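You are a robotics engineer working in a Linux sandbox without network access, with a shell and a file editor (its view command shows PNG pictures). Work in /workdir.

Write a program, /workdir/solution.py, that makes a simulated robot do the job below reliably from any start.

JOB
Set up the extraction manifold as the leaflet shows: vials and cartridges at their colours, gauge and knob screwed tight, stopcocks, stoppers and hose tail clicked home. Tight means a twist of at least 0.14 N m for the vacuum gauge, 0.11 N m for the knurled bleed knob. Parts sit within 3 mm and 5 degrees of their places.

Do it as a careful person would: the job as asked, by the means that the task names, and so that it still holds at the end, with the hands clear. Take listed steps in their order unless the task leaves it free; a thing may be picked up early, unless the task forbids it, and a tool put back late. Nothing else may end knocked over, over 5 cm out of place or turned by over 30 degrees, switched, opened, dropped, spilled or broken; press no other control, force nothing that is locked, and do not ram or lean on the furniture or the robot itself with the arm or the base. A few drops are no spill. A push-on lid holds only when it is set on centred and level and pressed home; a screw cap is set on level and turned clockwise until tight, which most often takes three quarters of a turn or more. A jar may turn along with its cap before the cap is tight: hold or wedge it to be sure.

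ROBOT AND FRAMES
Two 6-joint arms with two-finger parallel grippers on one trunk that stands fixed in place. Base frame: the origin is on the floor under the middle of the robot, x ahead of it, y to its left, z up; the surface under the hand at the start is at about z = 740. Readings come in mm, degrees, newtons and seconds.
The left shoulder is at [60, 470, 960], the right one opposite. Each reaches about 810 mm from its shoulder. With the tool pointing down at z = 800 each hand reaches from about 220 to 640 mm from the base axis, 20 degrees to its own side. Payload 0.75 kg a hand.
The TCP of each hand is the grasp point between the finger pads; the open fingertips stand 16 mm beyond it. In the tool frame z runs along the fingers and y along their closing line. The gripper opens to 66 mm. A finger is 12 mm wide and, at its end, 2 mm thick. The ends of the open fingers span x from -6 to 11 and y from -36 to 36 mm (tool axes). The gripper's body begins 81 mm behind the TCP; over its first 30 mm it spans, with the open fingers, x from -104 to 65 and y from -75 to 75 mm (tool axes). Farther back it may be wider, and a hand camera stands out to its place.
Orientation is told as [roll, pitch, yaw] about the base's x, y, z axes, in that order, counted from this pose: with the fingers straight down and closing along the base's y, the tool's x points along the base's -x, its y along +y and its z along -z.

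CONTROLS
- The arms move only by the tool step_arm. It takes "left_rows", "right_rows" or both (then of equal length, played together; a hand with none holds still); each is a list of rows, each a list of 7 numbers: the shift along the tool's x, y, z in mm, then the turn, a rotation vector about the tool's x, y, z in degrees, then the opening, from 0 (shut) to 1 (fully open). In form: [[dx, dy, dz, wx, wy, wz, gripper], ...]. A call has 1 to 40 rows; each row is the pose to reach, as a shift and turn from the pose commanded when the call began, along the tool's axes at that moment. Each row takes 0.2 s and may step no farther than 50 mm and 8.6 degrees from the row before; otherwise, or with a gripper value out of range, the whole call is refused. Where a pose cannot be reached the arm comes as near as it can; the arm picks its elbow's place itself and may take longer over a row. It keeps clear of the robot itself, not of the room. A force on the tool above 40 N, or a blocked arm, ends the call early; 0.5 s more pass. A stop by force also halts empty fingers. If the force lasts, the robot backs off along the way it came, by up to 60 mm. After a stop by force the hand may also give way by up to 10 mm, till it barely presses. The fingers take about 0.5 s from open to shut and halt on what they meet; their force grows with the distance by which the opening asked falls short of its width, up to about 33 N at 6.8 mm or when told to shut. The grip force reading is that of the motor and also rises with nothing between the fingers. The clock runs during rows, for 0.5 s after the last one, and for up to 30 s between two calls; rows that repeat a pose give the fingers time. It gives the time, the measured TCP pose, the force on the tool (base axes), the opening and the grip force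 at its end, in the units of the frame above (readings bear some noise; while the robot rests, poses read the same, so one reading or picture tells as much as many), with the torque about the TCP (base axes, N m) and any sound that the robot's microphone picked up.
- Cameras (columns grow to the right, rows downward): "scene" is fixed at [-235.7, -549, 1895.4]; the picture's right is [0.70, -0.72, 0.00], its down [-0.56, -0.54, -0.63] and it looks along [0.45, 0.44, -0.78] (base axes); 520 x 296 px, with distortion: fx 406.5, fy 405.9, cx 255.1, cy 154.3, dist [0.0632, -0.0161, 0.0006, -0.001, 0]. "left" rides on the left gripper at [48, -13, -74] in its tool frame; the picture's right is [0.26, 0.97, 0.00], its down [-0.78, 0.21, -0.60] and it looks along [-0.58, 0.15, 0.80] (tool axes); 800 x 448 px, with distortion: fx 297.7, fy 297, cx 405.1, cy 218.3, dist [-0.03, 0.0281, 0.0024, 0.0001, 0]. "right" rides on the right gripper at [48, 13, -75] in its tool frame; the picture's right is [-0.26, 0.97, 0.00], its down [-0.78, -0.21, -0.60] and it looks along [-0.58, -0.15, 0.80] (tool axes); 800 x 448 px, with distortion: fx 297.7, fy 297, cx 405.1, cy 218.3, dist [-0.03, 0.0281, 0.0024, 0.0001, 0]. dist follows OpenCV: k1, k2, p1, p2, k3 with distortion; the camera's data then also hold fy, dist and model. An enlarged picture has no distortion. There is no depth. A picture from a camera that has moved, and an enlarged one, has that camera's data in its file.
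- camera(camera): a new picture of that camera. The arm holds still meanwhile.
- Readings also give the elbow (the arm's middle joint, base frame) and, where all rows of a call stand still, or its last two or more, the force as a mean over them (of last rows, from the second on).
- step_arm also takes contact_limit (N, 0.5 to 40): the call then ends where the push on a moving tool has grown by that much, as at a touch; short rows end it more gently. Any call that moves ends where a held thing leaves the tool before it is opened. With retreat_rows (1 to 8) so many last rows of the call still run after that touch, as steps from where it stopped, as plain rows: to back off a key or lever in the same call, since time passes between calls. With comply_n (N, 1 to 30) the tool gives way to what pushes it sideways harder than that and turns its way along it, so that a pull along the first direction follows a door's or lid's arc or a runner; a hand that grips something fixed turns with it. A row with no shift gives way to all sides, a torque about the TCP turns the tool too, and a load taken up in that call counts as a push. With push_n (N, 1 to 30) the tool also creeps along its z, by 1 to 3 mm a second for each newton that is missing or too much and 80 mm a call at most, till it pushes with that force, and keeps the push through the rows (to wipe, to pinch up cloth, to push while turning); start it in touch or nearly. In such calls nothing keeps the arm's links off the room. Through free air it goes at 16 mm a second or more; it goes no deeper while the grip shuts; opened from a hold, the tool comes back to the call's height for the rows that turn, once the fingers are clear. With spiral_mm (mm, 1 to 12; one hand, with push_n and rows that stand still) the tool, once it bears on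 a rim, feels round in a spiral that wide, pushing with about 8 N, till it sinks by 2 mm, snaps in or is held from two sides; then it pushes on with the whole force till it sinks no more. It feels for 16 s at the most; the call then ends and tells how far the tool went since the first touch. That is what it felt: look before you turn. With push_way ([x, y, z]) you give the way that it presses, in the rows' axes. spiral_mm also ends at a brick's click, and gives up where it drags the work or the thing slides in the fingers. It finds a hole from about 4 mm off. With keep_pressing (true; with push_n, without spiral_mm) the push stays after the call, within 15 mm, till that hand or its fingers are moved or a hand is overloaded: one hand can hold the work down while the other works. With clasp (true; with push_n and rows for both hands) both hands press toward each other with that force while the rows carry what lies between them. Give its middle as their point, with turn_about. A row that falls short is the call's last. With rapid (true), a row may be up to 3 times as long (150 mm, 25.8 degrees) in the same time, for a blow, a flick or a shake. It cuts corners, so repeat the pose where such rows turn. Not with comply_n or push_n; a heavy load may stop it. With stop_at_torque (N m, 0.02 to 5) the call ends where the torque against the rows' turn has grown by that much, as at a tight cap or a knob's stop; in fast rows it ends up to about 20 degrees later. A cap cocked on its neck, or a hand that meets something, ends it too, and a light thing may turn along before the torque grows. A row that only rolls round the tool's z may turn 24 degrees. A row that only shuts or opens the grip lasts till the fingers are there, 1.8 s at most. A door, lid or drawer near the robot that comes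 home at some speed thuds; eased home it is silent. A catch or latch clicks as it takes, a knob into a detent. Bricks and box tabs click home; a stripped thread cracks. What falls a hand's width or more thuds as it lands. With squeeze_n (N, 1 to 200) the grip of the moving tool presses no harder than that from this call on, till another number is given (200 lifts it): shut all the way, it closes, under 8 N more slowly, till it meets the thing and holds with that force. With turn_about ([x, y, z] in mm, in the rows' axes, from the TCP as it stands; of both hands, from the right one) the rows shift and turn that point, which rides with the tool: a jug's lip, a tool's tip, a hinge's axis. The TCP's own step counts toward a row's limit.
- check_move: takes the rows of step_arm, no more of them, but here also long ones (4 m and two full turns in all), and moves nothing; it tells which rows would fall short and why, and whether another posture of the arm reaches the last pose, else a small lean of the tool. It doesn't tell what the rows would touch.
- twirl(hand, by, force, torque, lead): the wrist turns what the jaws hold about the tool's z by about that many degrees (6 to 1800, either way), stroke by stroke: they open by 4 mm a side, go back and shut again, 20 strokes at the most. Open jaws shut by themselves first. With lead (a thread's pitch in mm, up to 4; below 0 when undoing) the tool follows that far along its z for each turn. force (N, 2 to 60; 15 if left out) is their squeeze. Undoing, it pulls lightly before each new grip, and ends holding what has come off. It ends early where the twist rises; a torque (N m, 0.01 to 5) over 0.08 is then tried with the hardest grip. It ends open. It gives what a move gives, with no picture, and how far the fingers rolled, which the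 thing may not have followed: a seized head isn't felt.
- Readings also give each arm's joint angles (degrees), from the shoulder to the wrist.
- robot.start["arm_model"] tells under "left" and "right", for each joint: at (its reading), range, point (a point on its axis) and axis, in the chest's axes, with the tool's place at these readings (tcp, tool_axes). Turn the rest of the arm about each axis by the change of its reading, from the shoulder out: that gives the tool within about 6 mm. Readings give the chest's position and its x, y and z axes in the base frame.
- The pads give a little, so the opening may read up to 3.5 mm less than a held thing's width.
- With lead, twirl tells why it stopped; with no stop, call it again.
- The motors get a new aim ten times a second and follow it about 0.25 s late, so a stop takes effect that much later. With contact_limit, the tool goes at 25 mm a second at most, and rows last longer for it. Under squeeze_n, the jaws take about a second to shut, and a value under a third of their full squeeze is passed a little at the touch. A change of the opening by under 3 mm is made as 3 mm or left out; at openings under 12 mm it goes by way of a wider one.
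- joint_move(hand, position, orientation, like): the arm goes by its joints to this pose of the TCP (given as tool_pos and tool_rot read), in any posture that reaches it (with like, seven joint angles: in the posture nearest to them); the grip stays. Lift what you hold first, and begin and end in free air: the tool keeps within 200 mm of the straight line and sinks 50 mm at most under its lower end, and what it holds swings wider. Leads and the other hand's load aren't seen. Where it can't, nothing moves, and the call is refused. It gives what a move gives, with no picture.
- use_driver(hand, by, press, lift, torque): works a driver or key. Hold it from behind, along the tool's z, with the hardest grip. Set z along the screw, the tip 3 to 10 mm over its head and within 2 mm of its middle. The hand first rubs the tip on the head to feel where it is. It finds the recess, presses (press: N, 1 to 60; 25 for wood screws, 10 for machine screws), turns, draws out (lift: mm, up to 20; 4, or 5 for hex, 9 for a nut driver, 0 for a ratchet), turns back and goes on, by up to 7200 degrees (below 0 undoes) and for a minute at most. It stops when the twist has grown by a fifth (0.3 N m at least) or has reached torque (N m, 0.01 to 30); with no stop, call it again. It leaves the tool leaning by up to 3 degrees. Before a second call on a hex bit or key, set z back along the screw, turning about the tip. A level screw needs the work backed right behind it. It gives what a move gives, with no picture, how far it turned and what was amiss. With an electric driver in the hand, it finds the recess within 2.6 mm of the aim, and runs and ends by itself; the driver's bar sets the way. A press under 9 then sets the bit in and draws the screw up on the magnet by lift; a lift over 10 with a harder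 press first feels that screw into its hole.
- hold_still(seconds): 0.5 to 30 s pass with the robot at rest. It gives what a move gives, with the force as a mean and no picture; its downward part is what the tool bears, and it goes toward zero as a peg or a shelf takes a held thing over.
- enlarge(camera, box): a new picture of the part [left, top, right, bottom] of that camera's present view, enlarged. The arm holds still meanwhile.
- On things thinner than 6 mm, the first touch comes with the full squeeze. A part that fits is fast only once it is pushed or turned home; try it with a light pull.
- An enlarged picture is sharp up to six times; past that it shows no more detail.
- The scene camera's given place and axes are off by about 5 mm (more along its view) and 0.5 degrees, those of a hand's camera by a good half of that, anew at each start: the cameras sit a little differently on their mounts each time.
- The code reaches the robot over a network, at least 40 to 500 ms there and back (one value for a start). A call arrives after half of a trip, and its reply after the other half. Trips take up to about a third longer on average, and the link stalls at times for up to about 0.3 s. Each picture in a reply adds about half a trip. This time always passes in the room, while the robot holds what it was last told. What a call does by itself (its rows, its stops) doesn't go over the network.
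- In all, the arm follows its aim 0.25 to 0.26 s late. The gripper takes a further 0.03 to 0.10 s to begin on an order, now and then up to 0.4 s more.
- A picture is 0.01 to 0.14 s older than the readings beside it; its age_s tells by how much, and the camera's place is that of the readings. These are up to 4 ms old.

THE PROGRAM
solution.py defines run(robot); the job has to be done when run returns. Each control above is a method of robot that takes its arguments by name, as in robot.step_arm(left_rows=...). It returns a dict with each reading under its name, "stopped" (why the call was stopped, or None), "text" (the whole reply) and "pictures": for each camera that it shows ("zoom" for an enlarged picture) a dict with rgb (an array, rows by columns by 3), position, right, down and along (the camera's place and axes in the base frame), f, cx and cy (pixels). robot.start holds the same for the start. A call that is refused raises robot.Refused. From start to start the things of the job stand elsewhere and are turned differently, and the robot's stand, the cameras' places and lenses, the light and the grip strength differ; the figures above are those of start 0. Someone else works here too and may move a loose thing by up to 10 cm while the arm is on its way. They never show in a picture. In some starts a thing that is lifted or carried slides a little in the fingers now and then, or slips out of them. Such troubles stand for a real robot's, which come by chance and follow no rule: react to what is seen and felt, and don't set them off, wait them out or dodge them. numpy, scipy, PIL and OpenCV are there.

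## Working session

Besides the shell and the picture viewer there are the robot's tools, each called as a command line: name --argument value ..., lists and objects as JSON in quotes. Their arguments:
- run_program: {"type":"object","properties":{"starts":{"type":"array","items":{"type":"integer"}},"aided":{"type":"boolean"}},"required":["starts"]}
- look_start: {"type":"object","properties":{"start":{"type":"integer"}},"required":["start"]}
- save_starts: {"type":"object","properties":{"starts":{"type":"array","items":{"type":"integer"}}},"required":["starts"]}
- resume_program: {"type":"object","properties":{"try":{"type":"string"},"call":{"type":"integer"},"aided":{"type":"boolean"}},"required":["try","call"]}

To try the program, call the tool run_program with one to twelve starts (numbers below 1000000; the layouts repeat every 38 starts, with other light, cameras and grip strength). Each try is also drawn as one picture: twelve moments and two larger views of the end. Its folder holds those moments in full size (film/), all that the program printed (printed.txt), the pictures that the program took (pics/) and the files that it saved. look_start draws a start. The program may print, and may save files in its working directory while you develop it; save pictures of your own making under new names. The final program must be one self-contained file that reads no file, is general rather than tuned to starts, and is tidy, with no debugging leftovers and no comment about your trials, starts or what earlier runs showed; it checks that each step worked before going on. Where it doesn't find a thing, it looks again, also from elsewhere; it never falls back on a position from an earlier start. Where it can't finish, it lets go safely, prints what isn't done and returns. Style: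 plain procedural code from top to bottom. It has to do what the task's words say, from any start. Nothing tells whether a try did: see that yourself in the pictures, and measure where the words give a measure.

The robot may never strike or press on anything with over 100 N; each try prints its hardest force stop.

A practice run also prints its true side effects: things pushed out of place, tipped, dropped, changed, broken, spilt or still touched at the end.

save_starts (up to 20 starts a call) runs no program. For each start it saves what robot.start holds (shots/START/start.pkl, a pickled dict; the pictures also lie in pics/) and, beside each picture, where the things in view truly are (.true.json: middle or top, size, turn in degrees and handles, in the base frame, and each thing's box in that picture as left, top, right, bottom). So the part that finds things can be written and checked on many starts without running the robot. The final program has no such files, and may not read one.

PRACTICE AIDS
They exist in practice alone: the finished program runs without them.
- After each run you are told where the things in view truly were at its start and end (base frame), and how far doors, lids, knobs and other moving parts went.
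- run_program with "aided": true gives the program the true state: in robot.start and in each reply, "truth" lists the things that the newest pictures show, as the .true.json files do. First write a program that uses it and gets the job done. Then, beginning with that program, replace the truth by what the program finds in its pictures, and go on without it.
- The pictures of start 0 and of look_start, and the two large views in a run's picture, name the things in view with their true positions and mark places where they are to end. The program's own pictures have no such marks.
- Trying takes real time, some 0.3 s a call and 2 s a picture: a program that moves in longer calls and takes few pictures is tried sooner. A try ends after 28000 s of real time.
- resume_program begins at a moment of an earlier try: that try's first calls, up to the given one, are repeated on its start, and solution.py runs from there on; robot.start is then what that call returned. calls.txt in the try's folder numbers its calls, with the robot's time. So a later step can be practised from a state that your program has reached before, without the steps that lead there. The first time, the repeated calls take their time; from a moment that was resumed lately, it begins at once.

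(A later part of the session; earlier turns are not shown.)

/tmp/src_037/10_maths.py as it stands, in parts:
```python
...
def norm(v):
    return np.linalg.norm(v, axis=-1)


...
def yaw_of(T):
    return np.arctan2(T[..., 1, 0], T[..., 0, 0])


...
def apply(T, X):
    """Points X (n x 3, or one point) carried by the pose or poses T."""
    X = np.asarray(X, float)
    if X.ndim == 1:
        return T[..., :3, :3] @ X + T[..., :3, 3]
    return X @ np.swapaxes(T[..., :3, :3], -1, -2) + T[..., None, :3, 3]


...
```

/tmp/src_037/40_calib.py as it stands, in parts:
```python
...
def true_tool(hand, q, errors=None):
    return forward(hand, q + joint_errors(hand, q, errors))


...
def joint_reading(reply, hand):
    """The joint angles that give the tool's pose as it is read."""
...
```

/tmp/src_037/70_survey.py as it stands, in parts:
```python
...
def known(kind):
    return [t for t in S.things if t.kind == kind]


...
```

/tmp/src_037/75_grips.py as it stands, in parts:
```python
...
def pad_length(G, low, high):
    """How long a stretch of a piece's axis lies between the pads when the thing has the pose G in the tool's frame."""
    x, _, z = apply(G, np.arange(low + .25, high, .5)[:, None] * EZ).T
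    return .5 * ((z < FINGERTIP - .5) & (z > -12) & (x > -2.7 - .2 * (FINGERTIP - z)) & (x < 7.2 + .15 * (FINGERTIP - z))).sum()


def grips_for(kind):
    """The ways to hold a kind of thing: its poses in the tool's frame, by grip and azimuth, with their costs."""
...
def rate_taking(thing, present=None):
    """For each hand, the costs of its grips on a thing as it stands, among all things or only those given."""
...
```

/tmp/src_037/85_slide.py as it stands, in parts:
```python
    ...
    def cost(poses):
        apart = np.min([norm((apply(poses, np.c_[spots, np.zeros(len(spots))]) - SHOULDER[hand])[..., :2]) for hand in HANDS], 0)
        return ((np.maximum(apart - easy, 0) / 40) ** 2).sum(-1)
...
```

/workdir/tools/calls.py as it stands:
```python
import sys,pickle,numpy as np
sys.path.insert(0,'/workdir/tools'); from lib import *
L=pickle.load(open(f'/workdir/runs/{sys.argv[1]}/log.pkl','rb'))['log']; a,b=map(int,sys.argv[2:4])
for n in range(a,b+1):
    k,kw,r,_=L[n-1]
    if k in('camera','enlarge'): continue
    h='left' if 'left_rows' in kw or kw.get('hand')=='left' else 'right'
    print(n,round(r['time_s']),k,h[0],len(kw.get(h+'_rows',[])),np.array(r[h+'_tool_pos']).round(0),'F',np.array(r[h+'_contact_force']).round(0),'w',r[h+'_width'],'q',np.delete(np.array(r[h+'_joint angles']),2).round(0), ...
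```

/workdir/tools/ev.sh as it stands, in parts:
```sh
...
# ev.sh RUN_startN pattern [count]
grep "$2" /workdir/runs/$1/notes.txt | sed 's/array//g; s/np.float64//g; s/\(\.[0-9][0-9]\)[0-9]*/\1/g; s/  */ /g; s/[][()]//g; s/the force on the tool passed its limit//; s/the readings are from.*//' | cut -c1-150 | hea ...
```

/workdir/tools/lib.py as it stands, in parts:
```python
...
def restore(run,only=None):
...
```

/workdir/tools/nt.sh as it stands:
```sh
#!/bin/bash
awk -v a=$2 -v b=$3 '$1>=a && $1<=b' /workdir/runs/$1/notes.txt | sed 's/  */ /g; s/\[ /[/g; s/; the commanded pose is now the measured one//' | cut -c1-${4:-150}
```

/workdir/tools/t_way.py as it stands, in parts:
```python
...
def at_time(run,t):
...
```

View /workdir/runs/037_start135/film.png

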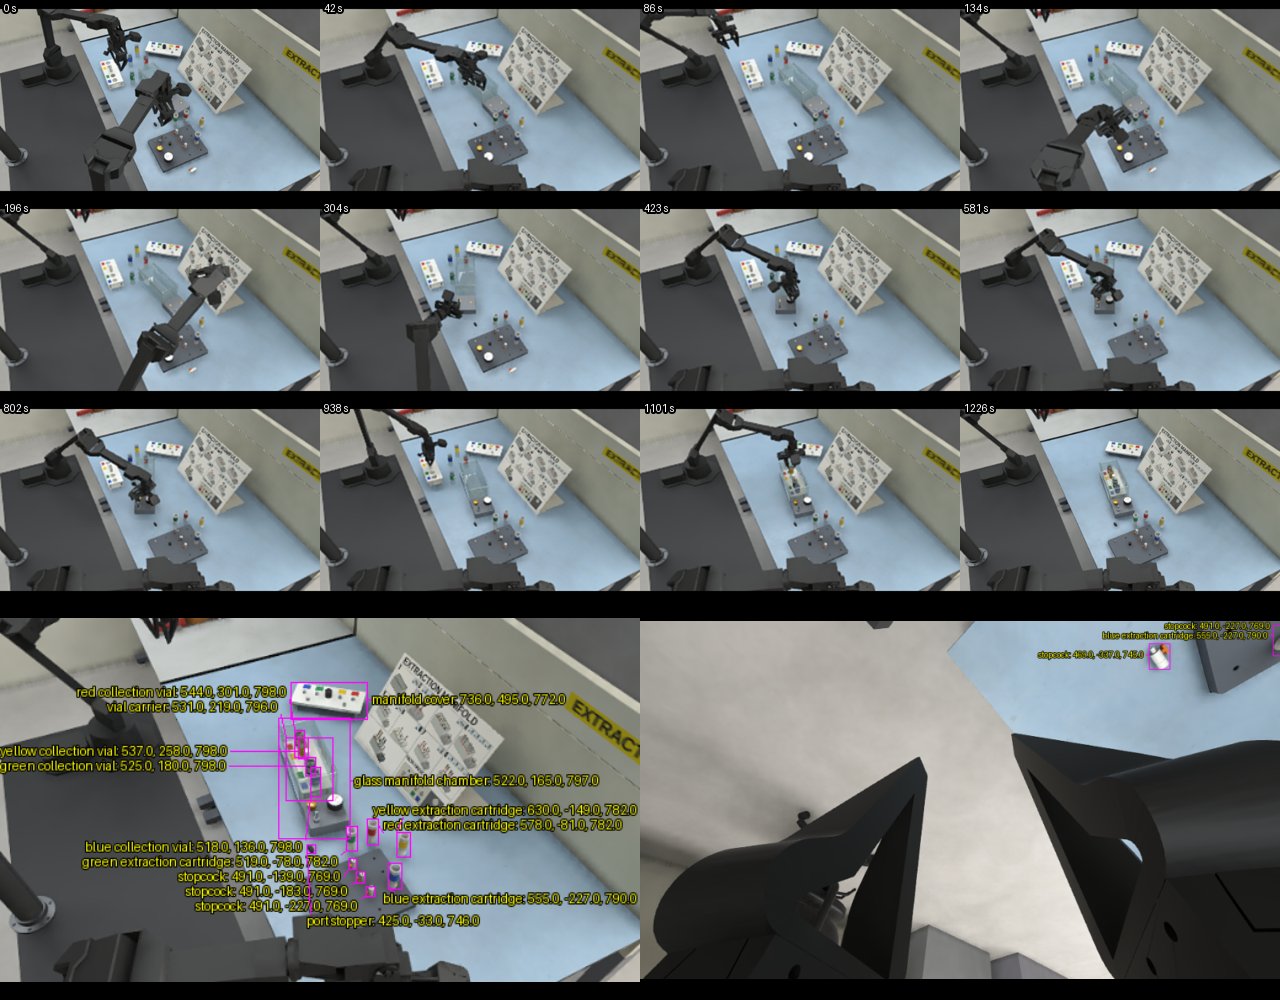

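```bash
cd /workdir; tools/nt.sh 037_start134 1863 2036 170 | grep -v "arrive\|sink\|closed" | head -80
```

```text
1863 handle 5.00 1.09 0.48
1863 inspect stopcock [392. -250. 769.] [('plugged', 0.95), ('plugged', 0.93), ('lying', 0.18)]
1863 seen stopcock plugged 0.95 [391. -249. 769.] 0
1863 off stopcock [-139.32 -303.01 -122.54 0.07 -0.01 -119.84]
1863 plan stopcock right tilt 30 height 34.50 grip 1.67 take 2.40 total 3.85 direct 3.85 False
1870 handle 10.00 0.66 0.28
1870 refit stopcock 0.87 0.87 170 [0.37 -0.02 0.13] [-0.96 1.56 -1.45] [-0.02 -0.02 1. 749.72]
1884 handle 0.00 0.70 0.27
1884 grip stopcock 0 0.93 178 [-0.56 0.12 -0.42] [-0.22 -0.56 0.12]
1884 turn 0.86
1892 handle 0.00 0.70 0.79
1892 grip stopcock 0 0.84 180 [0.53 0.06 -0.04] [-0. 0.17 -0. ]
1892 plate cover 0.94 [254] [-0.87 -0.35 0.2 0.22 -0.06 0.13] sd [0.1 0.08 0.13 0.05]
1910 handle 0.00 0.70 0.50
1910 refit stopcock 0.84 0.84 169 [0.86 2.18 0.47] [-0.41 0.4 3.64] [-0.01 -0.01 1. 871.57]
1910 off stopcock [1.51 1.79 0.47 -0.41 0.4 3.51]
1910 plate cover 0.93 [168] [0.42 0.81 0.29 0.05 -0.12 0. ] sd [0.16 0.14 0.18 0.09]
1910 off stopcock [1.18 1.02 0.1 -0.46 0.52 3.51]
1910 !! the stopcock does not sit in its place
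1921 plate cover 0.94 [197] [-0.42 -1.72 -1.07 -0.09 0.18 0.18] sd [0.18 0.29 0.51 0.11]
1928 handle 0.00 1.28 0.51
1928 inspect stopcock [427. 83. 889.] [(None, 0.79), ('lying', 0.29)]
1928 seen stopcock None 0.79 [426. 82. 891.] 2
1928 off stopcock [0.27 1.86 1.24 1.74 -0.28 6.03]
1928 plan stopcock left tilt 0 height 34.50 grip 1.47 take 2.26 total 3.10 direct 3.10 False
1934 handle 0.00 0.70 0.27
1934 refit stopcock 0.84 0.84 125 [-1.1 0.22 0.2 ] [-0.92 0.22 -1.77] [-0. 0.02 1. 871.7 ]
1945 handle 0.00 0.70 0.17
1945 grip stopcock 0 0.83 132 [0.75 -0.19 -0.65] [0.42 1.05 0.21]
1945 turn 1.09
1948 handle 0.00 0.70 0.16
1948 grip stopcock 0 0.78 129 [0.08 -0.03 -0.18] [0.03 0.02 -0.36]
1948 plate cover 0.93 [338] [-0.07 1.85 0.72 -0.25 -0.18 0.01] sd [0.04 0.06 0.12 0.02]
1960 press 14 [0.08 0.36 -0.81] [1.3, -1.2, 21.4] 10.80
1962 press 19 [-0.11 0.35 -2.94] [-5.3, 5.6, 22.0] 10.70
1964 >> 882 step_arm heard: snap
1964 press 23 [0.42 0.46 -5.85] [5.0, -4.2, 30.5] 10.70
1970 handle 0.00 0.70 0.26
1970 refit stopcock 0.83 0.83 127 [1.53 0.4 0.23] [0.49 -0.02 6.25] [-0. 0. 1. 871.34]
1970 off stopcock [1.58 -0.11 0.23 0.49 -0.01 6.33]
1970 plate cover 0.96 [254] [1.69 -0.23 0.01 0.04 0.08 -0. ] sd [0.05 0.09 0.13 0.04]
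1970 off stopcock [-0.16 0.15 0.27 0.44 -0.09 6.34]
1970 yaw True 6.37
1970 plan stopcock left tilt 0 height 34.50 grip 1.47 take 2.28 total 3.12 direct 3.12 False
1974 handle 0.00 0.70 0.30
1974 refit stopcock 0.85 0.85 123 [-0.14 -0.21 0.12] [-0.03 -0.01 -0.11] [0. 0. 1. 871.46]
1993 handle 0.00 0.70 0.29
1993 refit stopcock 0.83 0.83 119 [0.13 -0.17 0.14] [0.82 -0.13 5.12] [0. 0.01 1. 871.21]
1993 yaw True 5.76
1993 plan stopcock left tilt 0 height 34.50 grip 1.47 take 2.29 total 3.12 direct 3.12 False
1997 handle 0.00 0.70 0.28
1997 refit stopcock 0.84 0.84 122 [-0.16 0.06 0.15] [-0.18 0.11 0.06] [-0. 0.01 1. 871.36]
2015 handle 0.00 0.70 0.28
2015 refit stopcock 0.83 0.83 121 [-0.14 0.08 0.25] [0.37 -0.02 5.49] [-0. 0. 1. 871.32]
2015 yaw True 5.72
2015 plan stopcock left tilt 0 height 34.50 grip 1.47 take 2.29 total 3.12 direct 3.12 False
2020 handle 0.00 0.70 0.24
2020 refit stopcock 0.85 0.85 125 [0.21 -0.07 0.13] [-0.14 -0.13 0.03] [0. 0. 1. 871.45]
2036 handle 0.00 0.70 0.28
2036 refit stopcock 0.85 0.85 120 [-0.21 0.25 0.14] [0.79 -0. 5.39] [-0. 0.01 1. 871.21]
2036 yaw True 5.62
2036 DONE stopcock
```

```bash
cd /workdir; tools/nt.sh 037_start134 1934 1996 170 | grep "arrive\|sink\|closed\|press\|>>" | head -40; grep -n "^19[4-9][0-9] " runs/037_start134/calls.txt | head -0; awk 'NR>=866 && NR<=905' runs/037_start134/calls.txt | cut -c1-60 | head -5; python - <<'EOF'
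import sys,pickle; sys.path.insert(0,'/workdir/tools')
from lib import *
D,V=restore('037_start134',[])
for n in range(868,900):
    k,kw,r,_=D['log'][n-1]
    if k in('camera','enlarge'): continue
    q=joint_reading(r,'left'); T=true_tool('left',q)
    print(n,round(r['time_s']),k,len(kw.get('left_rows',[])),T[:3,3].round(1),round(yaw_of(T)/DEG,1),'w',r['left_width'],'tq',np.round(r['left_torque'],2),(q/DEG).round(1),r.get('heard'))
EOF
```

```text
1939 arrive [0.23 -0.02 1.97]
1941 closed 11.20 of 12.00 12.60
1943 closed 10.80 of 12.00 29.50
1952 arrive [0.59 -1.89 1.83]
1954 arrive [0.47 0.19 0.58]
1956 sink 0 [-0.25 0.01 5.65] [4.4, -4.1, 6.0] 10.80
1957 sink 0 [0.05 -0.3 2.86] [2.6, -2.8, 5.8] 10.80
1959 sink 0 [-0.09 0.05 2.03] [3.0, -2.6, 3.5] 10.80
1960 press 14 [0.08 0.36 -0.81] [1.3, -1.2, 21.4] 10.80
1962 press 19 [-0.11 0.35 -2.94] [-5.3, 5.6, 22.0] 10.70
1964 >> 882 step_arm heard: snap
1964 press 23 [0.42 0.46 -5.85] [5.0, -4.2, 30.5] 10.70
1979 arrive [-0.81 0.81 0.93]
1981 arrive [-0.75 0.33 2.19]
1983 arrive [-0.33 0.11 -0.27]
1985 closed 10.80 of 12.00 12.50
1986 closed 10.50 of 12.00 28.90
866 1939.2 s step_arm
867 1941.2 s step_arm
868 1942.6 s step_arm
869 1945.2 s step_arm
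870 1945.5 s enlarge
868 1943 step_arm 1 [424.9  84.6 913. ] -82.0 w 10.8 tq [ 0.03  0.14 -0.02] [ -45.4   39.4   58.6   -1.6   85.2 -142.7] None
869 1945 step_arm 9 [424.6  85.2 940. ] -82.0 w 10.8 tq [ 0.15  0.25 -0.02] [ -45.4   38.4   55.1   -1.5   89.5 -142.7] None
871 1948 step_arm 5 [426.3  82.5 935.5] -86.1 w 10.8 tq [ 0.2   0.24 -0.02] [ -45.4   39.7   53.6   -1.7   90.1 -138.6] None
874 1950 step_arm 6 [425.   85.3 926.7] -86.5 w 10.8 tq [ 0.06 -0.03  0.04] [ -45.4   39.2   56.3   -1.5   88.  -138.2] None
875 1952 step_arm 6 [424.9  86.7 921. ] -86.7 w 10.8 tq [-0.19 -0.27  0.02] [ -45.3   39.1   57.5   -1.5   86.9 -137.9] None
876 1954 step_arm 5 [424.9  84.8 922.3] -86.6 w 10.8 tq [-0.12  0.05 -0.02] [ -45.4   39.1   57.3   -1.5   86.8 -138.1] None
877 1956 step_arm 4 [425.   85.1 917. ] -86.3 w 10.8 tq [ 0.23  0.17 -0.05] [ -45.4   39.1   58.4   -1.5   85.6 -138.4] None
878 1957 step_arm 4 [425.3  84.7 914.2] -86.3 w 10.8 tq [ 0.26  0.18 -0.02] [ -45.4   39.3   58.6   -1.5   85.2 -138.4] None
879 1959 step_arm 4 [425.2  85.  913.4] -86.3 w 10.8 tq [ 0.23  0.13 -0.02] [ -45.4   39.3   58.7   -1.5   85.1 -138.4] None
880 1960 step_arm 4 [425.3  85.3 912.6] -86.3 w 10.8 tq [ 0.2   0.09 -0.01] [ -45.4   39.4   58.7   -1.4   85.1 -138.4] None
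881 1962 step_arm 4 [425.2  85.2 910.4] -86.3 w 10.7 tq [ 0.13  0.12 -0.01] [ -45.4   39.6   58.7   -1.5   85.1 -138.4] None
882 1964 step_arm 4 [425.7  85.2 907.5] -86.4 w 10.7 tq [ 0.13  0.09 -0.02] [ -45.4   39.9   58.8   -1.3   84.8 -138.4] snap
883 1965 step_arm 2 [425.4  84.9 907.2] -86.4 w 10.7 tq [ 0.15  0.19 -0.03] [ -45.4   39.9   58.8   -1.4   84.8 -138.4] None
884 1967 step_arm 1 [424.7  84.2 907.2] -86.4 w 25.7 tq [0.13 0.03 0.01] [ -45.5   39.9   58.8   -1.4   84.8 -138.4] None
885 1970 step_arm 9 [424.9  84.4 940.7] -86.2 w 25.7 tq [0.15 0.24 0.  ] [ -45.5   39.1   53.8   -1.4   90.6 -138.6] None
888 1974 step_arm 6 [425.8  85.1 946.3] -79.8 w 25.7 tq [0.02 0.08 0.03] [ -45.2   38.2   54.3   -1.9   90.1 -144.7] None
890 1977 step_arm 6 [426.5  85.5 939.9] -79.8 w 25.7 tq [-0.17 -0.27  0.  ] [ -45.2   38.2   55.6   -1.7   88.7 -144.7] None
891 1979 step_arm 9 [427.3  83.9 913.5] -79.8 w 25.7 tq [ 0.15  0.22 -0.01] [ -45.2   39.2   58.7   -1.8   84.4 -144.7] None
892 1981 step_arm 5 [427.3  84.4 912.3] -79.8 w 25.7 tq [-0.09  0.05  0.  ] [ -45.2   39.    59.4   -1.7   83.8 -144.7] None
893 1983 step_arm 5 [426.9  84.6 914.7] -80.2 w 25.7 tq [0.17 0.28 0.01] [ -45.2   39.    59.    -1.8   84.4 -144.2] None
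894 1985 step_arm 1 [427.2  84.4 914.7] -79.9 w 10.8 tq [ 0.18  0.06 -0.02] [ -45.2   39.    59.    -1.8   84.3 -144.6] None
895 1986 step_arm 1 [427.2  84.4 914.7] -79.9 w 10.5 tq [ 0.17  0.29 -0.02] [ -45.2   38.9   59.    -1.8   84.3 -144.5] None
896 1988 step_arm 7 [427.3  84.3 914.8] -85.9 w 10.3 tq [0.06 0.07 0.05] [ -45.2   38.8   59.2   -1.8   84.  -138.6] None
897 1989 step_arm 2 [427.3  84.3 914.8] -85.8 w 10.3 tq [-0.14 -0.04 -0.03] [ -45.2   38.9   59.2   -1.8   84.1 -138.6] None
898 1991 step_arm 1 [426.7  83.9 914.8] -85.8 w 26.3 tq [ 0.21  0.13 -0.03] [ -45.2   38.8   59.3   -1.8   84.  -138.7] None
899 1993 step_arm 9 [427.5  83.3 948.5] -85.8 w 26.3 tq [0.15 0.24 0.  ] [ -45.2   38.1   54.1   -1.8   89.7 -138.7] None
```

```bash
cd /workdir; grep -n " yaw " runs/03[5-7]_*/notes.txt | awk '{ if ($NF>3.2 || $NF<-3.2) print }' | cut -c1-90; python - <<'EOF'
import sys,pickle; sys.path.insert(0,'/workdir/tools')
from lib import *
for run,a,b in (('037_start129',1072,1082),('037_start131',803,812)):
  D,V=restore(run,[])
  for n in range(a,b):
    k,kw,r,_=D['log'][n-1]
    if k in('camera','enlarge'): continue
    q=joint_reading(r,'left'); T=true_tool('left',q)
    print(n,round(r['time_s']),k,len(kw.get('left_rows',[])),T[:3,3].round(1),round(yaw_of(T)/DEG,1),'w',r['left_width'],'tq',np.round(r['left_torque'],2),r['left_contact_force'],r.get('heard'))
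EOF
tools/nt.sh 037_start129 2150 2190 150 | grep -v arrive; tools/nt.sh 037_start131 1770 1799 150 | grep -v arrive
```

```text
runs/035_start25/notes.txt:57:139   yaw True 4.24
runs/035_start25/notes.txt:66:160   yaw True 4.77
runs/035_start25/notes.txt:112:255   yaw True -4.33
runs/035_start25/notes.txt:160:340   yaw True 4.18
runs/035_start33/notes.txt:111:230   yaw True 6.69
runs/035_start33/notes.txt:123:252   yaw True 6.87
runs/035_start33/notes.txt:203:417   yaw True -6.48
runs/036_start76/notes.txt:500:1595   yaw True 4.98
runs/036_start79/notes.txt:895:2715   yaw True -3.23
runs/037_start129/notes.txt:663:2158   yaw True -3.60
runs/037_start131/notes.txt:513:1774   yaw True 3.37
runs/037_start134/notes.txt:594:1970   yaw True 6.37
runs/037_start134/notes.txt:605:1993   yaw True 5.76
runs/037_start134/notes.txt:615:2015   yaw True 5.72
runs/037_start134/notes.txt:624:2036   yaw True 5.62
1072 2174 step_arm 6 [418.8 166.  931.2] -74.8 w 26.5 tq [-0.2  -0.21 -0.01] [-0.6, 1.4, -3.2] None
1073 2176 step_arm 9 [417.9 166.7 905.9] -74.8 w 26.5 tq [-0.2  -0.21  0.02] [-6.0, 4.8, -3.7] None
1074 2178 step_arm 1 [418.  165.5 907.9] -74.8 w 11.6 tq [ 0.23  0.34 -0.01] [4.0, -4.5, 2.3] None
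1075 2180 step_arm 1 [417.9 165.5 908.1] -74.9 w 10.9 tq [-0.16 -0.25  0.01] [-4.6, 3.7, -0.6] None
1076 2182 step_arm 6 [417.8 165.2 907.9] -72.2 w 10.9 tq [-0.16 -0.18 -0.02] [-2.4, 1.6, -0.6] pop
1077 2183 step_arm 4 [418.  165.1 907.8] -72.2 w 10.9 tq [ 0.02  0.17 -0.01] [-3.4, 2.8, 20.7] None
1078 2184 step_arm 4 [418.1 165.2 907.7] -72.2 w 10.9 tq [-0.06 -0.07  0.01] [-7.4, 5.1, 26.0] snap
1079 2185 step_arm 2 [417.8 165.1 907.9] -72.2 w 10.9 tq [0.09 0.07 0.03] [-1.8, 1.6, -2.6] None
1080 2186 step_arm 1 [418.1 165.2 908. ] -72.2 w 25.8 tq [0.01 0.04 0.02] [-2.8, 2.3, -2.6] None
1081 2189 step_arm 9 [419.  164.3 941.3] -72.2 w 25.8 tq [0.14 0.24 0.01] [8.8, -6.4, 2.4] None
803 1784 step_arm 9 [491.8 363.  903.1] 179.7 w 26.3 tq [ 0.04 -0.42  0.02] [-5.7, 1.2, -3.9] None
804 1786 step_arm 5 [493.  362.4 904.4] 179.6 w 26.3 tq [ 0.12  0.34 -0.05] [5.1, -1.6, 1.2] None
805 1788 step_arm 1 [493.  362.6 904.5] 179.6 w 11.4 tq [-0.13 -0.01 -0.02] [2.9, -0.5, 0.4] None
806 1789 step_arm 1 [493.  362.5 904.5] 179.7 w 10.9 tq [ 0.06 -0.13  0.  ] [1.3, -0.1, -0.7] None
807 1791 step_arm 6 [493.  362.7 904.5] 175.9 w 10.9 tq [-0.09 -0.03  0.07] [0.7, -0.6, 0.5] pop
808 1793 step_arm 4 [493.3 362.7 904.3] 175.8 w 10.9 tq [ 0.13  0.39 -0.06] [-2.7, 0.4, 23.0] snap
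809 1794 step_arm 2 [493.2 362.5 904.3] 175.8 w 10.9 tq [ 0.12 -0.3  -0.03] [-0.2, -0.9, 1.2] None
810 1795 step_arm 1 [493.2 362.8 904.6] 175.7 w 25.9 tq [-0.08 -0.02  0.01] [1.4, -0.5, -1.0] None
811 1798 step_arm 9 [493.4 362.6 938.3] 176.1 w 25.9 tq [ 0.18  0.34 -0.05] [7.0, -2.0, 1.7] None
2150 sink 5 [0.2 0.17 1.53] [-5.0, -7.2, 9.0] 10.50
2151 press 14 [0.32 0.55 -0.39] [0.3, -0.6, 21.2] 10.50
2153 >> 1062 step_arm heard: snap
2153 press 19 [0.4 0.95 -1.57] [-0.3, -1.0, 27.8] 10.50
2158 handle 0.00 0.70 0.24
2158 refit stopcock 0.83 0.83 207 [0.02 0.43 0.26] [-0.41 0.26 -4.03] [-0.01 -0.01 1. 871.74]
2158 off stopcock [0.15 0.4 0.25 -0.41 0.26 -3.84]
2158 plate cover 0.85 [93] [-0.33 0.13 0.1 -0.09 -0.14 -0.26] sd [0.26 0.48 0.28 0.3 ]
2158 off stopcock [0.58 0.58 -0.05 -0.32 0.4 -3.58]
2158 yaw True -3.60
2158 plan stopcock left tilt 0 height 25.10 grip 0.83 take 1.62 total 2.38 direct 2.38 False
2172 handle 0.00 0.69 0.28
2172 refit stopcock 0.83 0.83 123 [-0.2 0.02 0.1 ] [0.14 -0.12 0.82] [-0. -0. 1. 871.84]
2178 closed 11.60 of 12.00 11.70
2180 closed 10.90 of 12.00 33.00
2182 >> 1076 step_arm heard: pop
2183 press 14 [0.12 0.01 -0.11] [-3.4, 2.8, 20.7] 10.90
2184 >> 1078 step_arm heard: snap
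2184 press 19 [0.22 0.01 -0.2 ] [-7.4, 5.1, 26.0] 10.90
2189 handle 0.00 0.69 0.29
2189 refit stopcock 0.82 0.82 125 [0.15 0.02 0.13] [-0.09 0.29 -0.41] [-0. -0. 1. 871.92]
2189 yaw True -0.60
2189 DONE stopcock
1774 handle 0.00 0.70 0.21
1774 refit stopcock 0.86 0.86 131 [-0.34 0.13 -0.05] [-0.79 0.16 3.7 ] [0. -0.02 1. 871.04]
1774 off stopcock [-0.1 -0.35 -0.05 -0.79 0.16 3.51]
1774 plate cover 0.94 [189] [0.1 -0.16 0.01 0.1 -0.04 0.16] sd [0.05 0.12 0.14 0.05]
1774 off stopcock [-0.18 -0. -0.03 -0.89 0.2 3.35]
1774 yaw True 3.37
1774 plan stopcock left tilt 0 height 25.10 grip 0.83 take 1.72 total 2.62 direct 2.62 False
1780 handle -5.00 0.69 0.26
1780 refit stopcock 0.81 0.81 122 [0.16 0.25 0.09] [0.7 -0.22 0.74] [0. -0.01 1. 871.12]
1788 closed 11.40 of 12.00 11.70
1789 closed 10.90 of 12.00 32.80
1791 >> 807 step_arm heard: pop
1793 >> 808 step_arm heard: snap
1793 press 14 [0.25 0.13 -0.27] [-2.7, 0.4, 23.0] 10.90
1798 handle 0.00 0.69 0.23
1798 refit stopcock 0.80 0.80 126 [-0.25 0.32 0.04] [-0.47 -0.06 -0.1 ] [0.01 -0.01 1. 871.11]
1798 yaw True 0.15
1798 DONE stopcock
```

```bash
cd /workdir; python - <<'EOF'
import glob,re,collections
rows=collections.defaultdict(list)
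for f in sorted(glob.glob('runs/03[67]_start*/notes.txt')):
    plan=None; pressed=0; tamp=False; slid=0
    for l in open(f):
        w=l.split()
        if ' plan stopcock' in l: plan=(w[3],int(w[5]),float(w[7]),float(w[9])); pressed=0; tamp=False; slid=0
        if ' press ' in l and plan: pressed+=1; slid=float(re.findall(r'-?\d+\.\d*',l.split('[')[1])[2])
        if ' tamp ' in l: tamp=True
        if len(w)>2 and w[1]=='yaw' and plan:
            rows[(plan[2],tamp,plan[3]>1.3)].append(f"{float(w[3]):.1f}({plan[1]},{slid:.0f})"); plan=None
for k in sorted(rows): print(k,len(rows[k]),' '.join(rows[k]))
EOF
```

```text
(25.1, False, False) 8 -0.5(0,-2) 0.0(0,-2) 0.1(0,-2) -0.4(0,-1) -0.6(0,-0) 0.1(0,-0) 1.1(0,-1) 0.1(0,-3)
(29.8, False, False) 36 0.1(20,-3) 0.0(20,-2) 0.3(20,-1) -1.3(50,-2) -2.2(40,-1) -0.9(40,-1) -2.3(40,-2) -0.1(0,-1) -0.8(20,-2) -1.2(0,-1) -1.3(0,-2) -0.5(10,-2) 0.6(10,-1) 0.4(0,-1) -0.1(0,-2) 0.1(-30,-2) 0.2(10,-3) -0.3(20,-3) 0.7(20,-3) -0.3(0,-2) 0.3(20,-2) 0.3(-30,-3) 0.3(-30,-2) 0.5(-30,-2) -0.0(10,-3) -0.9(0,-1) 0.3(20,-3) -0.6(0,-3) -0.2(20,-2) -0.1(20,-3) 0.5(10,-2) 0.8(10,-2) -0.6(0,-2) 0.5(20,-1) 0.1(10,-2) 0.1(20,-1)
(29.8, True, True) 3 -0.7(50,-1) 1.3(50,-1) 1.3(-40,-1)
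(34.5, False, False) 1 -2.5(30,-4)
(34.5, False, True) 36 -0.7(40,-4) -2.6(30,-2) 0.3(20,-2) -0.2(30,-0) -0.4(40,-3) 2.0(-20,-1) 1.1(50,-2) -1.5(0,-1) -3.2(10,-3) 0.2(30,-1) 1.5(0,-2) 0.1(0,-2) 0.1(30,-2) -0.0(30,-1) 0.5(40,-3) -0.7(60,-3) 0.1(30,-2) 0.3(30,-2) -2.2(30,-2) -0.3(40,-2) -3.6(50,-2) 0.5(0,-2) -1.3(30,-2) -2.0(20,-1) 3.4(10,-2) -0.8(10,-2) 6.4(0,-6) 5.8(0,0) 5.7(0,0) 5.6(0,0) 0.1(30,-2) -0.8(40,-1) -0.8(30,-2) 0.6(20,-2) 0.2(40,-1) -0.2(30,-3)
(34.5, True, True) 10 -0.7(50,-1) -1.1(30,-2) 5.0(40,-3) 1.4(40,-1) 3.0(70,-2) 0.4(40,-2) -2.7(40,-1) -1.5(40,-1) -1.8(-70,-1) 3.1(40,-1)
```

```bash
cd /workdir; grep -n '"stopcock"' src/20_shapes.py | cut -c1-260; cat > /tmp/t4.py <<'EOF'
import sys; sys.path.insert(0,'/workdir/tools')
from t_way import *
D,V,v=at_time('037_start134',1970.5); S.held=dict.fromkeys(HANDS); S.cramped=0
sc=min(known('stopcock'),key=lambda t:norm(t.T[:2,3]-[425,83]))
g=grips_for('stopcock')
for S.cramped in (0,1):
  c=rate_taking(sc)
  for h in HANDS:
    for k in np.argsort(c[h].min(1))[:7]:
        a=c[h][k].argmin(); G=g.G[k,a]
        print(S.cramped,h,g.tilt[k],g.height[k],'tipz',apply(inv(G),[PAD_MIDDLE,0,FINGERTIP]).round(1),'padlen',pad_length(G,8,37.5),'az',a*15,'grip',g.cost[k,a].round(2),'total',c[h][k,a].round(2))
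for k in np.flatnonzero(g.tilt==0): print(g.height[k],apply(inv(g.G[k,0]),[PAD_MIDDLE,0,FINGERTIP])[2].round(1),g.cost[k].round(1))
EOF
python /tmp/t4.py
```

```text
103:    "stopcock": [drum("milky", (6, 8), (6, 37.3), (5.2, 38.1)), spigot("milky", 8), bevelled("orange", 5.65, 6, 13.9, 20.35, .8, at=(0, -8.8)),
139:                  round=tilt in (0, 180) and kind != "stopcock")
151:    "stopcock": [("plugged", 0, 0, 8), ("lying", 90, 19), ("lying", 90, 161)],
158:PART_COUNTS = {kind: {"stopcock": 4, "stopper": 2}.get(kind, 1) for kind in RESTS}
0 left 20 25.1 tipz [ 0.  -2.7 17.6] padlen 20.5 az 90 grip 0.82 total 1.89
0 left -20 25.1 tipz [ 0.  -2.7 17.6] padlen 20.5 az 270 grip 0.82 total 1.89
0 left 10 25.1 tipz [ 0.  -1.4 17.2] padlen 20.0 az 90 grip 0.83 total 1.89
0 left 0 25.1 tipz [-0.   0.  17.1] padlen 20.0 az 90 grip 0.83 total 1.91
0 left 30 25.1 tipz [ 0.  -4.  18.2] padlen 21.0 az 90 grip 0.81 total 1.93
0 left 30 29.8 tipz [ 0.  -7.  17.7] padlen 19.5 az 90 grip 0.8 total 1.95
0 left 20 29.8 tipz [ 0.7 -2.6 22.3] padlen 15.5 az 75 grip 1.04 total 1.96
0 right 40 34.5 tipz [ 4.5  7.8 23.8] padlen 13.0 az 300 grip 1.17 total 2.26
0 right 40 34.5 tipz [ 3.6  3.6 28.4] padlen 11.5 az 315 grip 1.42 total 2.3
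0 right -30 34.5 tipz [ 2.8  2.8 27.6] padlen 11.5 az 135 grip 1.48 total 2.43
0 right -40 34.5 tipz [ 2.6  4.5 28.4] padlen 10.5 az 120 grip 1.48 total 2.47
0 right 30 34.5 tipz [ 2.8  2.8 27.6] padlen 11.5 az 315 grip 1.67 total 2.52
0 right 50 34.5 tipz [ 2.8 10.4 25.5] padlen 11.5 az 285 grip 1.31 total 2.55
0 right 50 34.5 tipz [ 1.6  5.9 29.4] padlen 10.5 az 285 grip 1.49 total 2.57
1 left -20 25.1 tipz [ 0.  -2.7 17.6] padlen 20.5 az 270 grip 0.82 total 1.87
1 left 20 25.1 tipz [ 0.  -2.7 17.6] padlen 20.5 az 90 grip 0.82 total 1.87
1 left 10 25.1 tipz [ 0.  -1.4 17.2] padlen 20.0 az 90 grip 0.83 total 1.87
1 left 0 25.1 tipz [-0.   0.  17.1] padlen 20.0 az 90 grip 0.83 total 1.88
1 left 20 29.8 tipz [ 0.7 -2.6 22.3] padlen 15.5 az 75 grip 1.04 total 1.88
1 left 10 29.8 tipz [ 0.4 -1.3 21.9] padlen 15.5 az 75 grip 1.04 total 1.9
1 left 30 29.8 tipz [ 0.  -4.  22.9] padlen 16.5 az 90 grip 0.99 total 1.91
1 right 40 34.5 tipz [ 4.5  7.8 23.8] padlen 13.0 az 300 grip 1.17 total 2.2
1 right 40 34.5 tipz [ 2.6  4.5 28.4] padlen 11.5 az 300 grip 1.37 total 2.26
1 right -30 34.5 tipz [ 2.8  2.8 27.6] padlen 11.5 az 135 grip 1.48 total 2.4
1 right -40 34.5 tipz [ 2.6  4.5 28.4] padlen 10.5 az 120 grip 1.48 total 2.41
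1 right 50 34.5 tipz [ 2.8 10.4 25.5] padlen 11.5 az 285 grip 1.31 total 2.46
1 right 30 34.5 tipz [ 2.8  2.8 27.6] padlen 11.5 az 315 grip 1.67 total 2.49
1 right 50 34.5 tipz [ 1.6  5.9 29.4] padlen 10.5 az 285 grip 1.49 total 2.5
11.0 3.0 [inf inf inf inf inf inf 0.7 inf inf inf inf inf inf inf inf inf inf inf 0.7 inf inf inf inf inf]
15.7 7.7 [inf inf inf inf inf inf 0.6 inf inf inf inf inf inf inf inf inf inf 2.2 0.6 2.2 inf inf inf inf]
20.4 12.4 [inf inf inf inf inf 2.1 0.7 2.1 inf inf inf inf inf inf inf inf inf 2.  0.7 2.  inf inf inf inf]
25.1 17.1 [inf inf inf inf inf 1.8 0.8 1.8 inf inf inf inf inf inf inf inf inf 1.9 0.8 1.9 inf inf inf inf]
29.8 21.8 [inf inf inf inf 2.5 1.4 1.1 1.4 2.5 inf inf inf inf inf inf inf 2.6 1.6 1.1 1.6 2.6 inf inf inf]
34.5 26.5 [inf inf inf 2.8 1.5 1.5 1.5 1.5 1.5 2.8 inf inf inf inf inf inf 1.6 1.5 1.5 1.5 1.6 inf inf inf]
```

```bash
cd /workdir; for s in 134 129 150; do grep " slide \| slid \|>> [0-9]* step_arm stop" runs/037_start$s/notes.txt | sed 's/np.float64([0-9.]*)//; s/  */ /g' | cut -c1-130; done; for r in "502 505" "517 520" "530 533"; do python tools/calls.py 037_start134 $r | cut -c1-150; echo; done;  python tools/calls.py 037_start135 386 388 | cut -c1-150;  python tools/calls.py 037_start135 398 400 | cut -c1-150; python - <<'EOF'
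import pickle
L=pickle.load(open('/workdir/runs/037_start134/log.pkl','rb'))['log']
print(L[502][2]['text'][:900])
EOF
```

```text
271 slide 35.58 0.00 1500 ('left', array([ 85., 51., 113.]), , array([-79.45, 34.86, 0. , 0. , 0. , 27.34]))
329 slid [ 4.08 0.96 -0.93 -0.22 0.13 -0.23]
329 slide 2.49 2.06 0 None
436 >> 166 step_arm stopped in row 7 (left hand): the held thing left the tool; the commanded pose is now the measured one
1186 slide 132.64 2.06 1500 ('left', array([ 89., -51., 114.]), , array([ 29.09, -57. , -0. , -0. , -0. , -10.34]))
1209 >> 503 step_arm stopped in row 12 (left hand): the force on the tool passed its limit at 40 N (the readings are from after th
1218 slid [-18.59 23.5 1.5 -0.24 0.19 4.5 ]
1218 slide 85.87 1.28 712 ('left', array([ 85., -51., 113.]), , array([ 13.19, -30.09, 0. , -0. , 0. , -3.39]))
1244 >> 518 step_arm stopped in row 5 (left hand): the force on the tool passed its limit at 40 N (the readings are from after the
1253 slid [-12.68 23.93 -0.76 0.1 -0.12 2.96]
1253 slide 78.97 1.17 545 ('left', array([ 85., -51., 113.]), , array([ 10.84, -28.96, 0. , 0. , 0. , -2.28]))
1274 >> 531 step_arm stopped in row 8 (left hand): the force on the tool passed its limit at 40 N (the readings are from after the
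1284 slid [-2.41 9.93 1.06 -0.1 0.13 0.62]
1284 slide 0.00 0.72 0 None
386 slide 5.93 0.00 885 ('left', array([ 92., 51., 114.]), , array([-25.76, 6.99, 0. , 0. , -0. , 10.65]))
428 slid [ 2.89 4.01 0.32 -0. -0.08 -0.41]
428 slide 1.58 0.65 0 None
1452 slide 0.00 0.65 0 None
1907 >> 933 step_arm stopped in row 4 (right hand): the held thing left the tool; the commanded pose is now the measured one
242 slide 1.96 0.00 0 None
1085 slide 0.00 0.00 0 None
502 1206 step_arm l 1 [442. 116. 852.] F [-1.  2. -0.] w 7.8 q [ 48.  39.  73. -14.  68.  80.] 
503 1209 step_arm l 21 [468.  85. 851.] F [ 20. -20.   3.] w 7.9 q [ 48.  47.  57. -13.  74.  72.] stopped in row 12 (left hand):
504 1210 step_arm l 2 [468.  85. 851.] F [ 17. -17.   2.] w 7.8 q [ 48.  47.  57. -13.  74.  72.] 
505 1212 step_arm l 1 [468.  85. 851.] F [-1.  1.  0.] w 27.8 q [ 48.  47.  57. -13.  74.  72.] 

517 1242 step_arm l 1 [465.  84. 850.] F [-7.  8. -0.] w 7.8 q [  48.   47.   58.  -13.   73. -107.] 
518 1244 step_arm l 14 [469.  79. 850.] F [ 16. -17.   5.] w 7.8 q [  48.   49.   54.  -13.   75. -109.] stopped in row 5 (left hand): 
519 1245 step_arm l 2 [469.  79. 850.] F [ 15. -16.   3.] w 7.9 q [  48.   49.   54.  -13.   75. -109.] 
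520 1247 step_arm l 1 [469.  79. 850.] F [ 0.  1. -0.] w 27.9 q [  48.   49.   54.  -13.   75. -109.] 

530 1272 step_arm l 1 [470.  82. 848.] F [-0. -0.  1.] w 7.8 q [ 53.  46.  64. -30.  67.  84.] 
531 1274 step_arm l 13 [486.  64. 848.] F [ 18. -23.   2.] w 7.9 q [ 53.  51.  54. -29.  71.  80.] stopped in row 8 (left hand): 
532 1276 step_arm l 2 [485.  64. 848.] F [ 17. -22.   2.] w 7.8 q [ 53.  51.  54. -29.  71.  80.] 
533 1277 step_arm l 1 [486.  64. 848.] F [-2.  2.  0.] w 27.8 q [ 53.  51.  54. -29.  71.  80.] 

386 873 step_arm l 1 [476. 147. 850.] F [ 10. -10.   1.] w 7.8 q [40. 33. 84. -7. 50. 17.] 
387 876 step_arm l 26 [524. 114. 850.] F [ 19. -15.   4.] w 7.8 q [ 40.  46.  60. -10.  64.  29.] stopped in row 16 (left hand):
388 877 step_arm l 2 [524. 114. 850.] F [ 17. -16.   3.] w 7.8 q [ 40.  46.  60. -10.  64.  29.] 
398 896 step_arm l 1 [522. 114. 849.] F [ 5. -4.  0.] w 7.8 q [ 41.  45.  62. -10.  62.  29.] 
399 898 step_arm l 15 [540. 103. 849.] F [-2.  1.  2.] w 7.8 q [ 41.  53.  47. -10.  71.  33.] stopped in row 9 (left hand): 
400 899 step_arm l 2 [540. 103. 849.] F [-6.  6.  0.] w 7.8 q [ 41.  53.  47. -10.  71.  33.] 
time_s: 1208.6
left_tool_pos: [468.1, 85.4, 851.3]
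left_tool_rot: [2.4, -12.5, 20.5]
left_contact_force: [19.7, -20.0, 3.2]
left_torque: [-0.14, 0.37, -0.06]
left_width: 7.9
left_grasp_force: 33.3
left_joint angles: [47.7, 47.1, 0.0, 57.2, -12.9, 73.7, 71.9]
left_elbow: [235.1, 277.2, 1121.0]
right_tool_pos: [272.2, -560.7, 1081.1]
right_tool_rot: [-1.6, -1.0, -23.4]
right_contact_force: [-0.2, 0.3, -0.7]
right_torque: [0.03, 0.01, 0.01]
right_width: 58.2
right_grasp_force: 0.0
right_joint angles: [-21.7, -24.8, 0.0, 110.3, -1.7, 93.5, 1.5]
right_elbow: [-6.9, -444.0, 1257.1]
left joints allow a turn about the tool's z of: [240.0, -100.0]
chest position: [0.1, -0.2, 959.9]
chest axes: [[1.0, -0.0001, -0.0001], [0.0001, 1.0, 0.0001], [0.0001, -0.0001, 1.0]]
stops so far: 1, the hardest at 40 N
stopped in row 12 (left hand): the force on the tool passed its limit at 40 N (the readings are 
```

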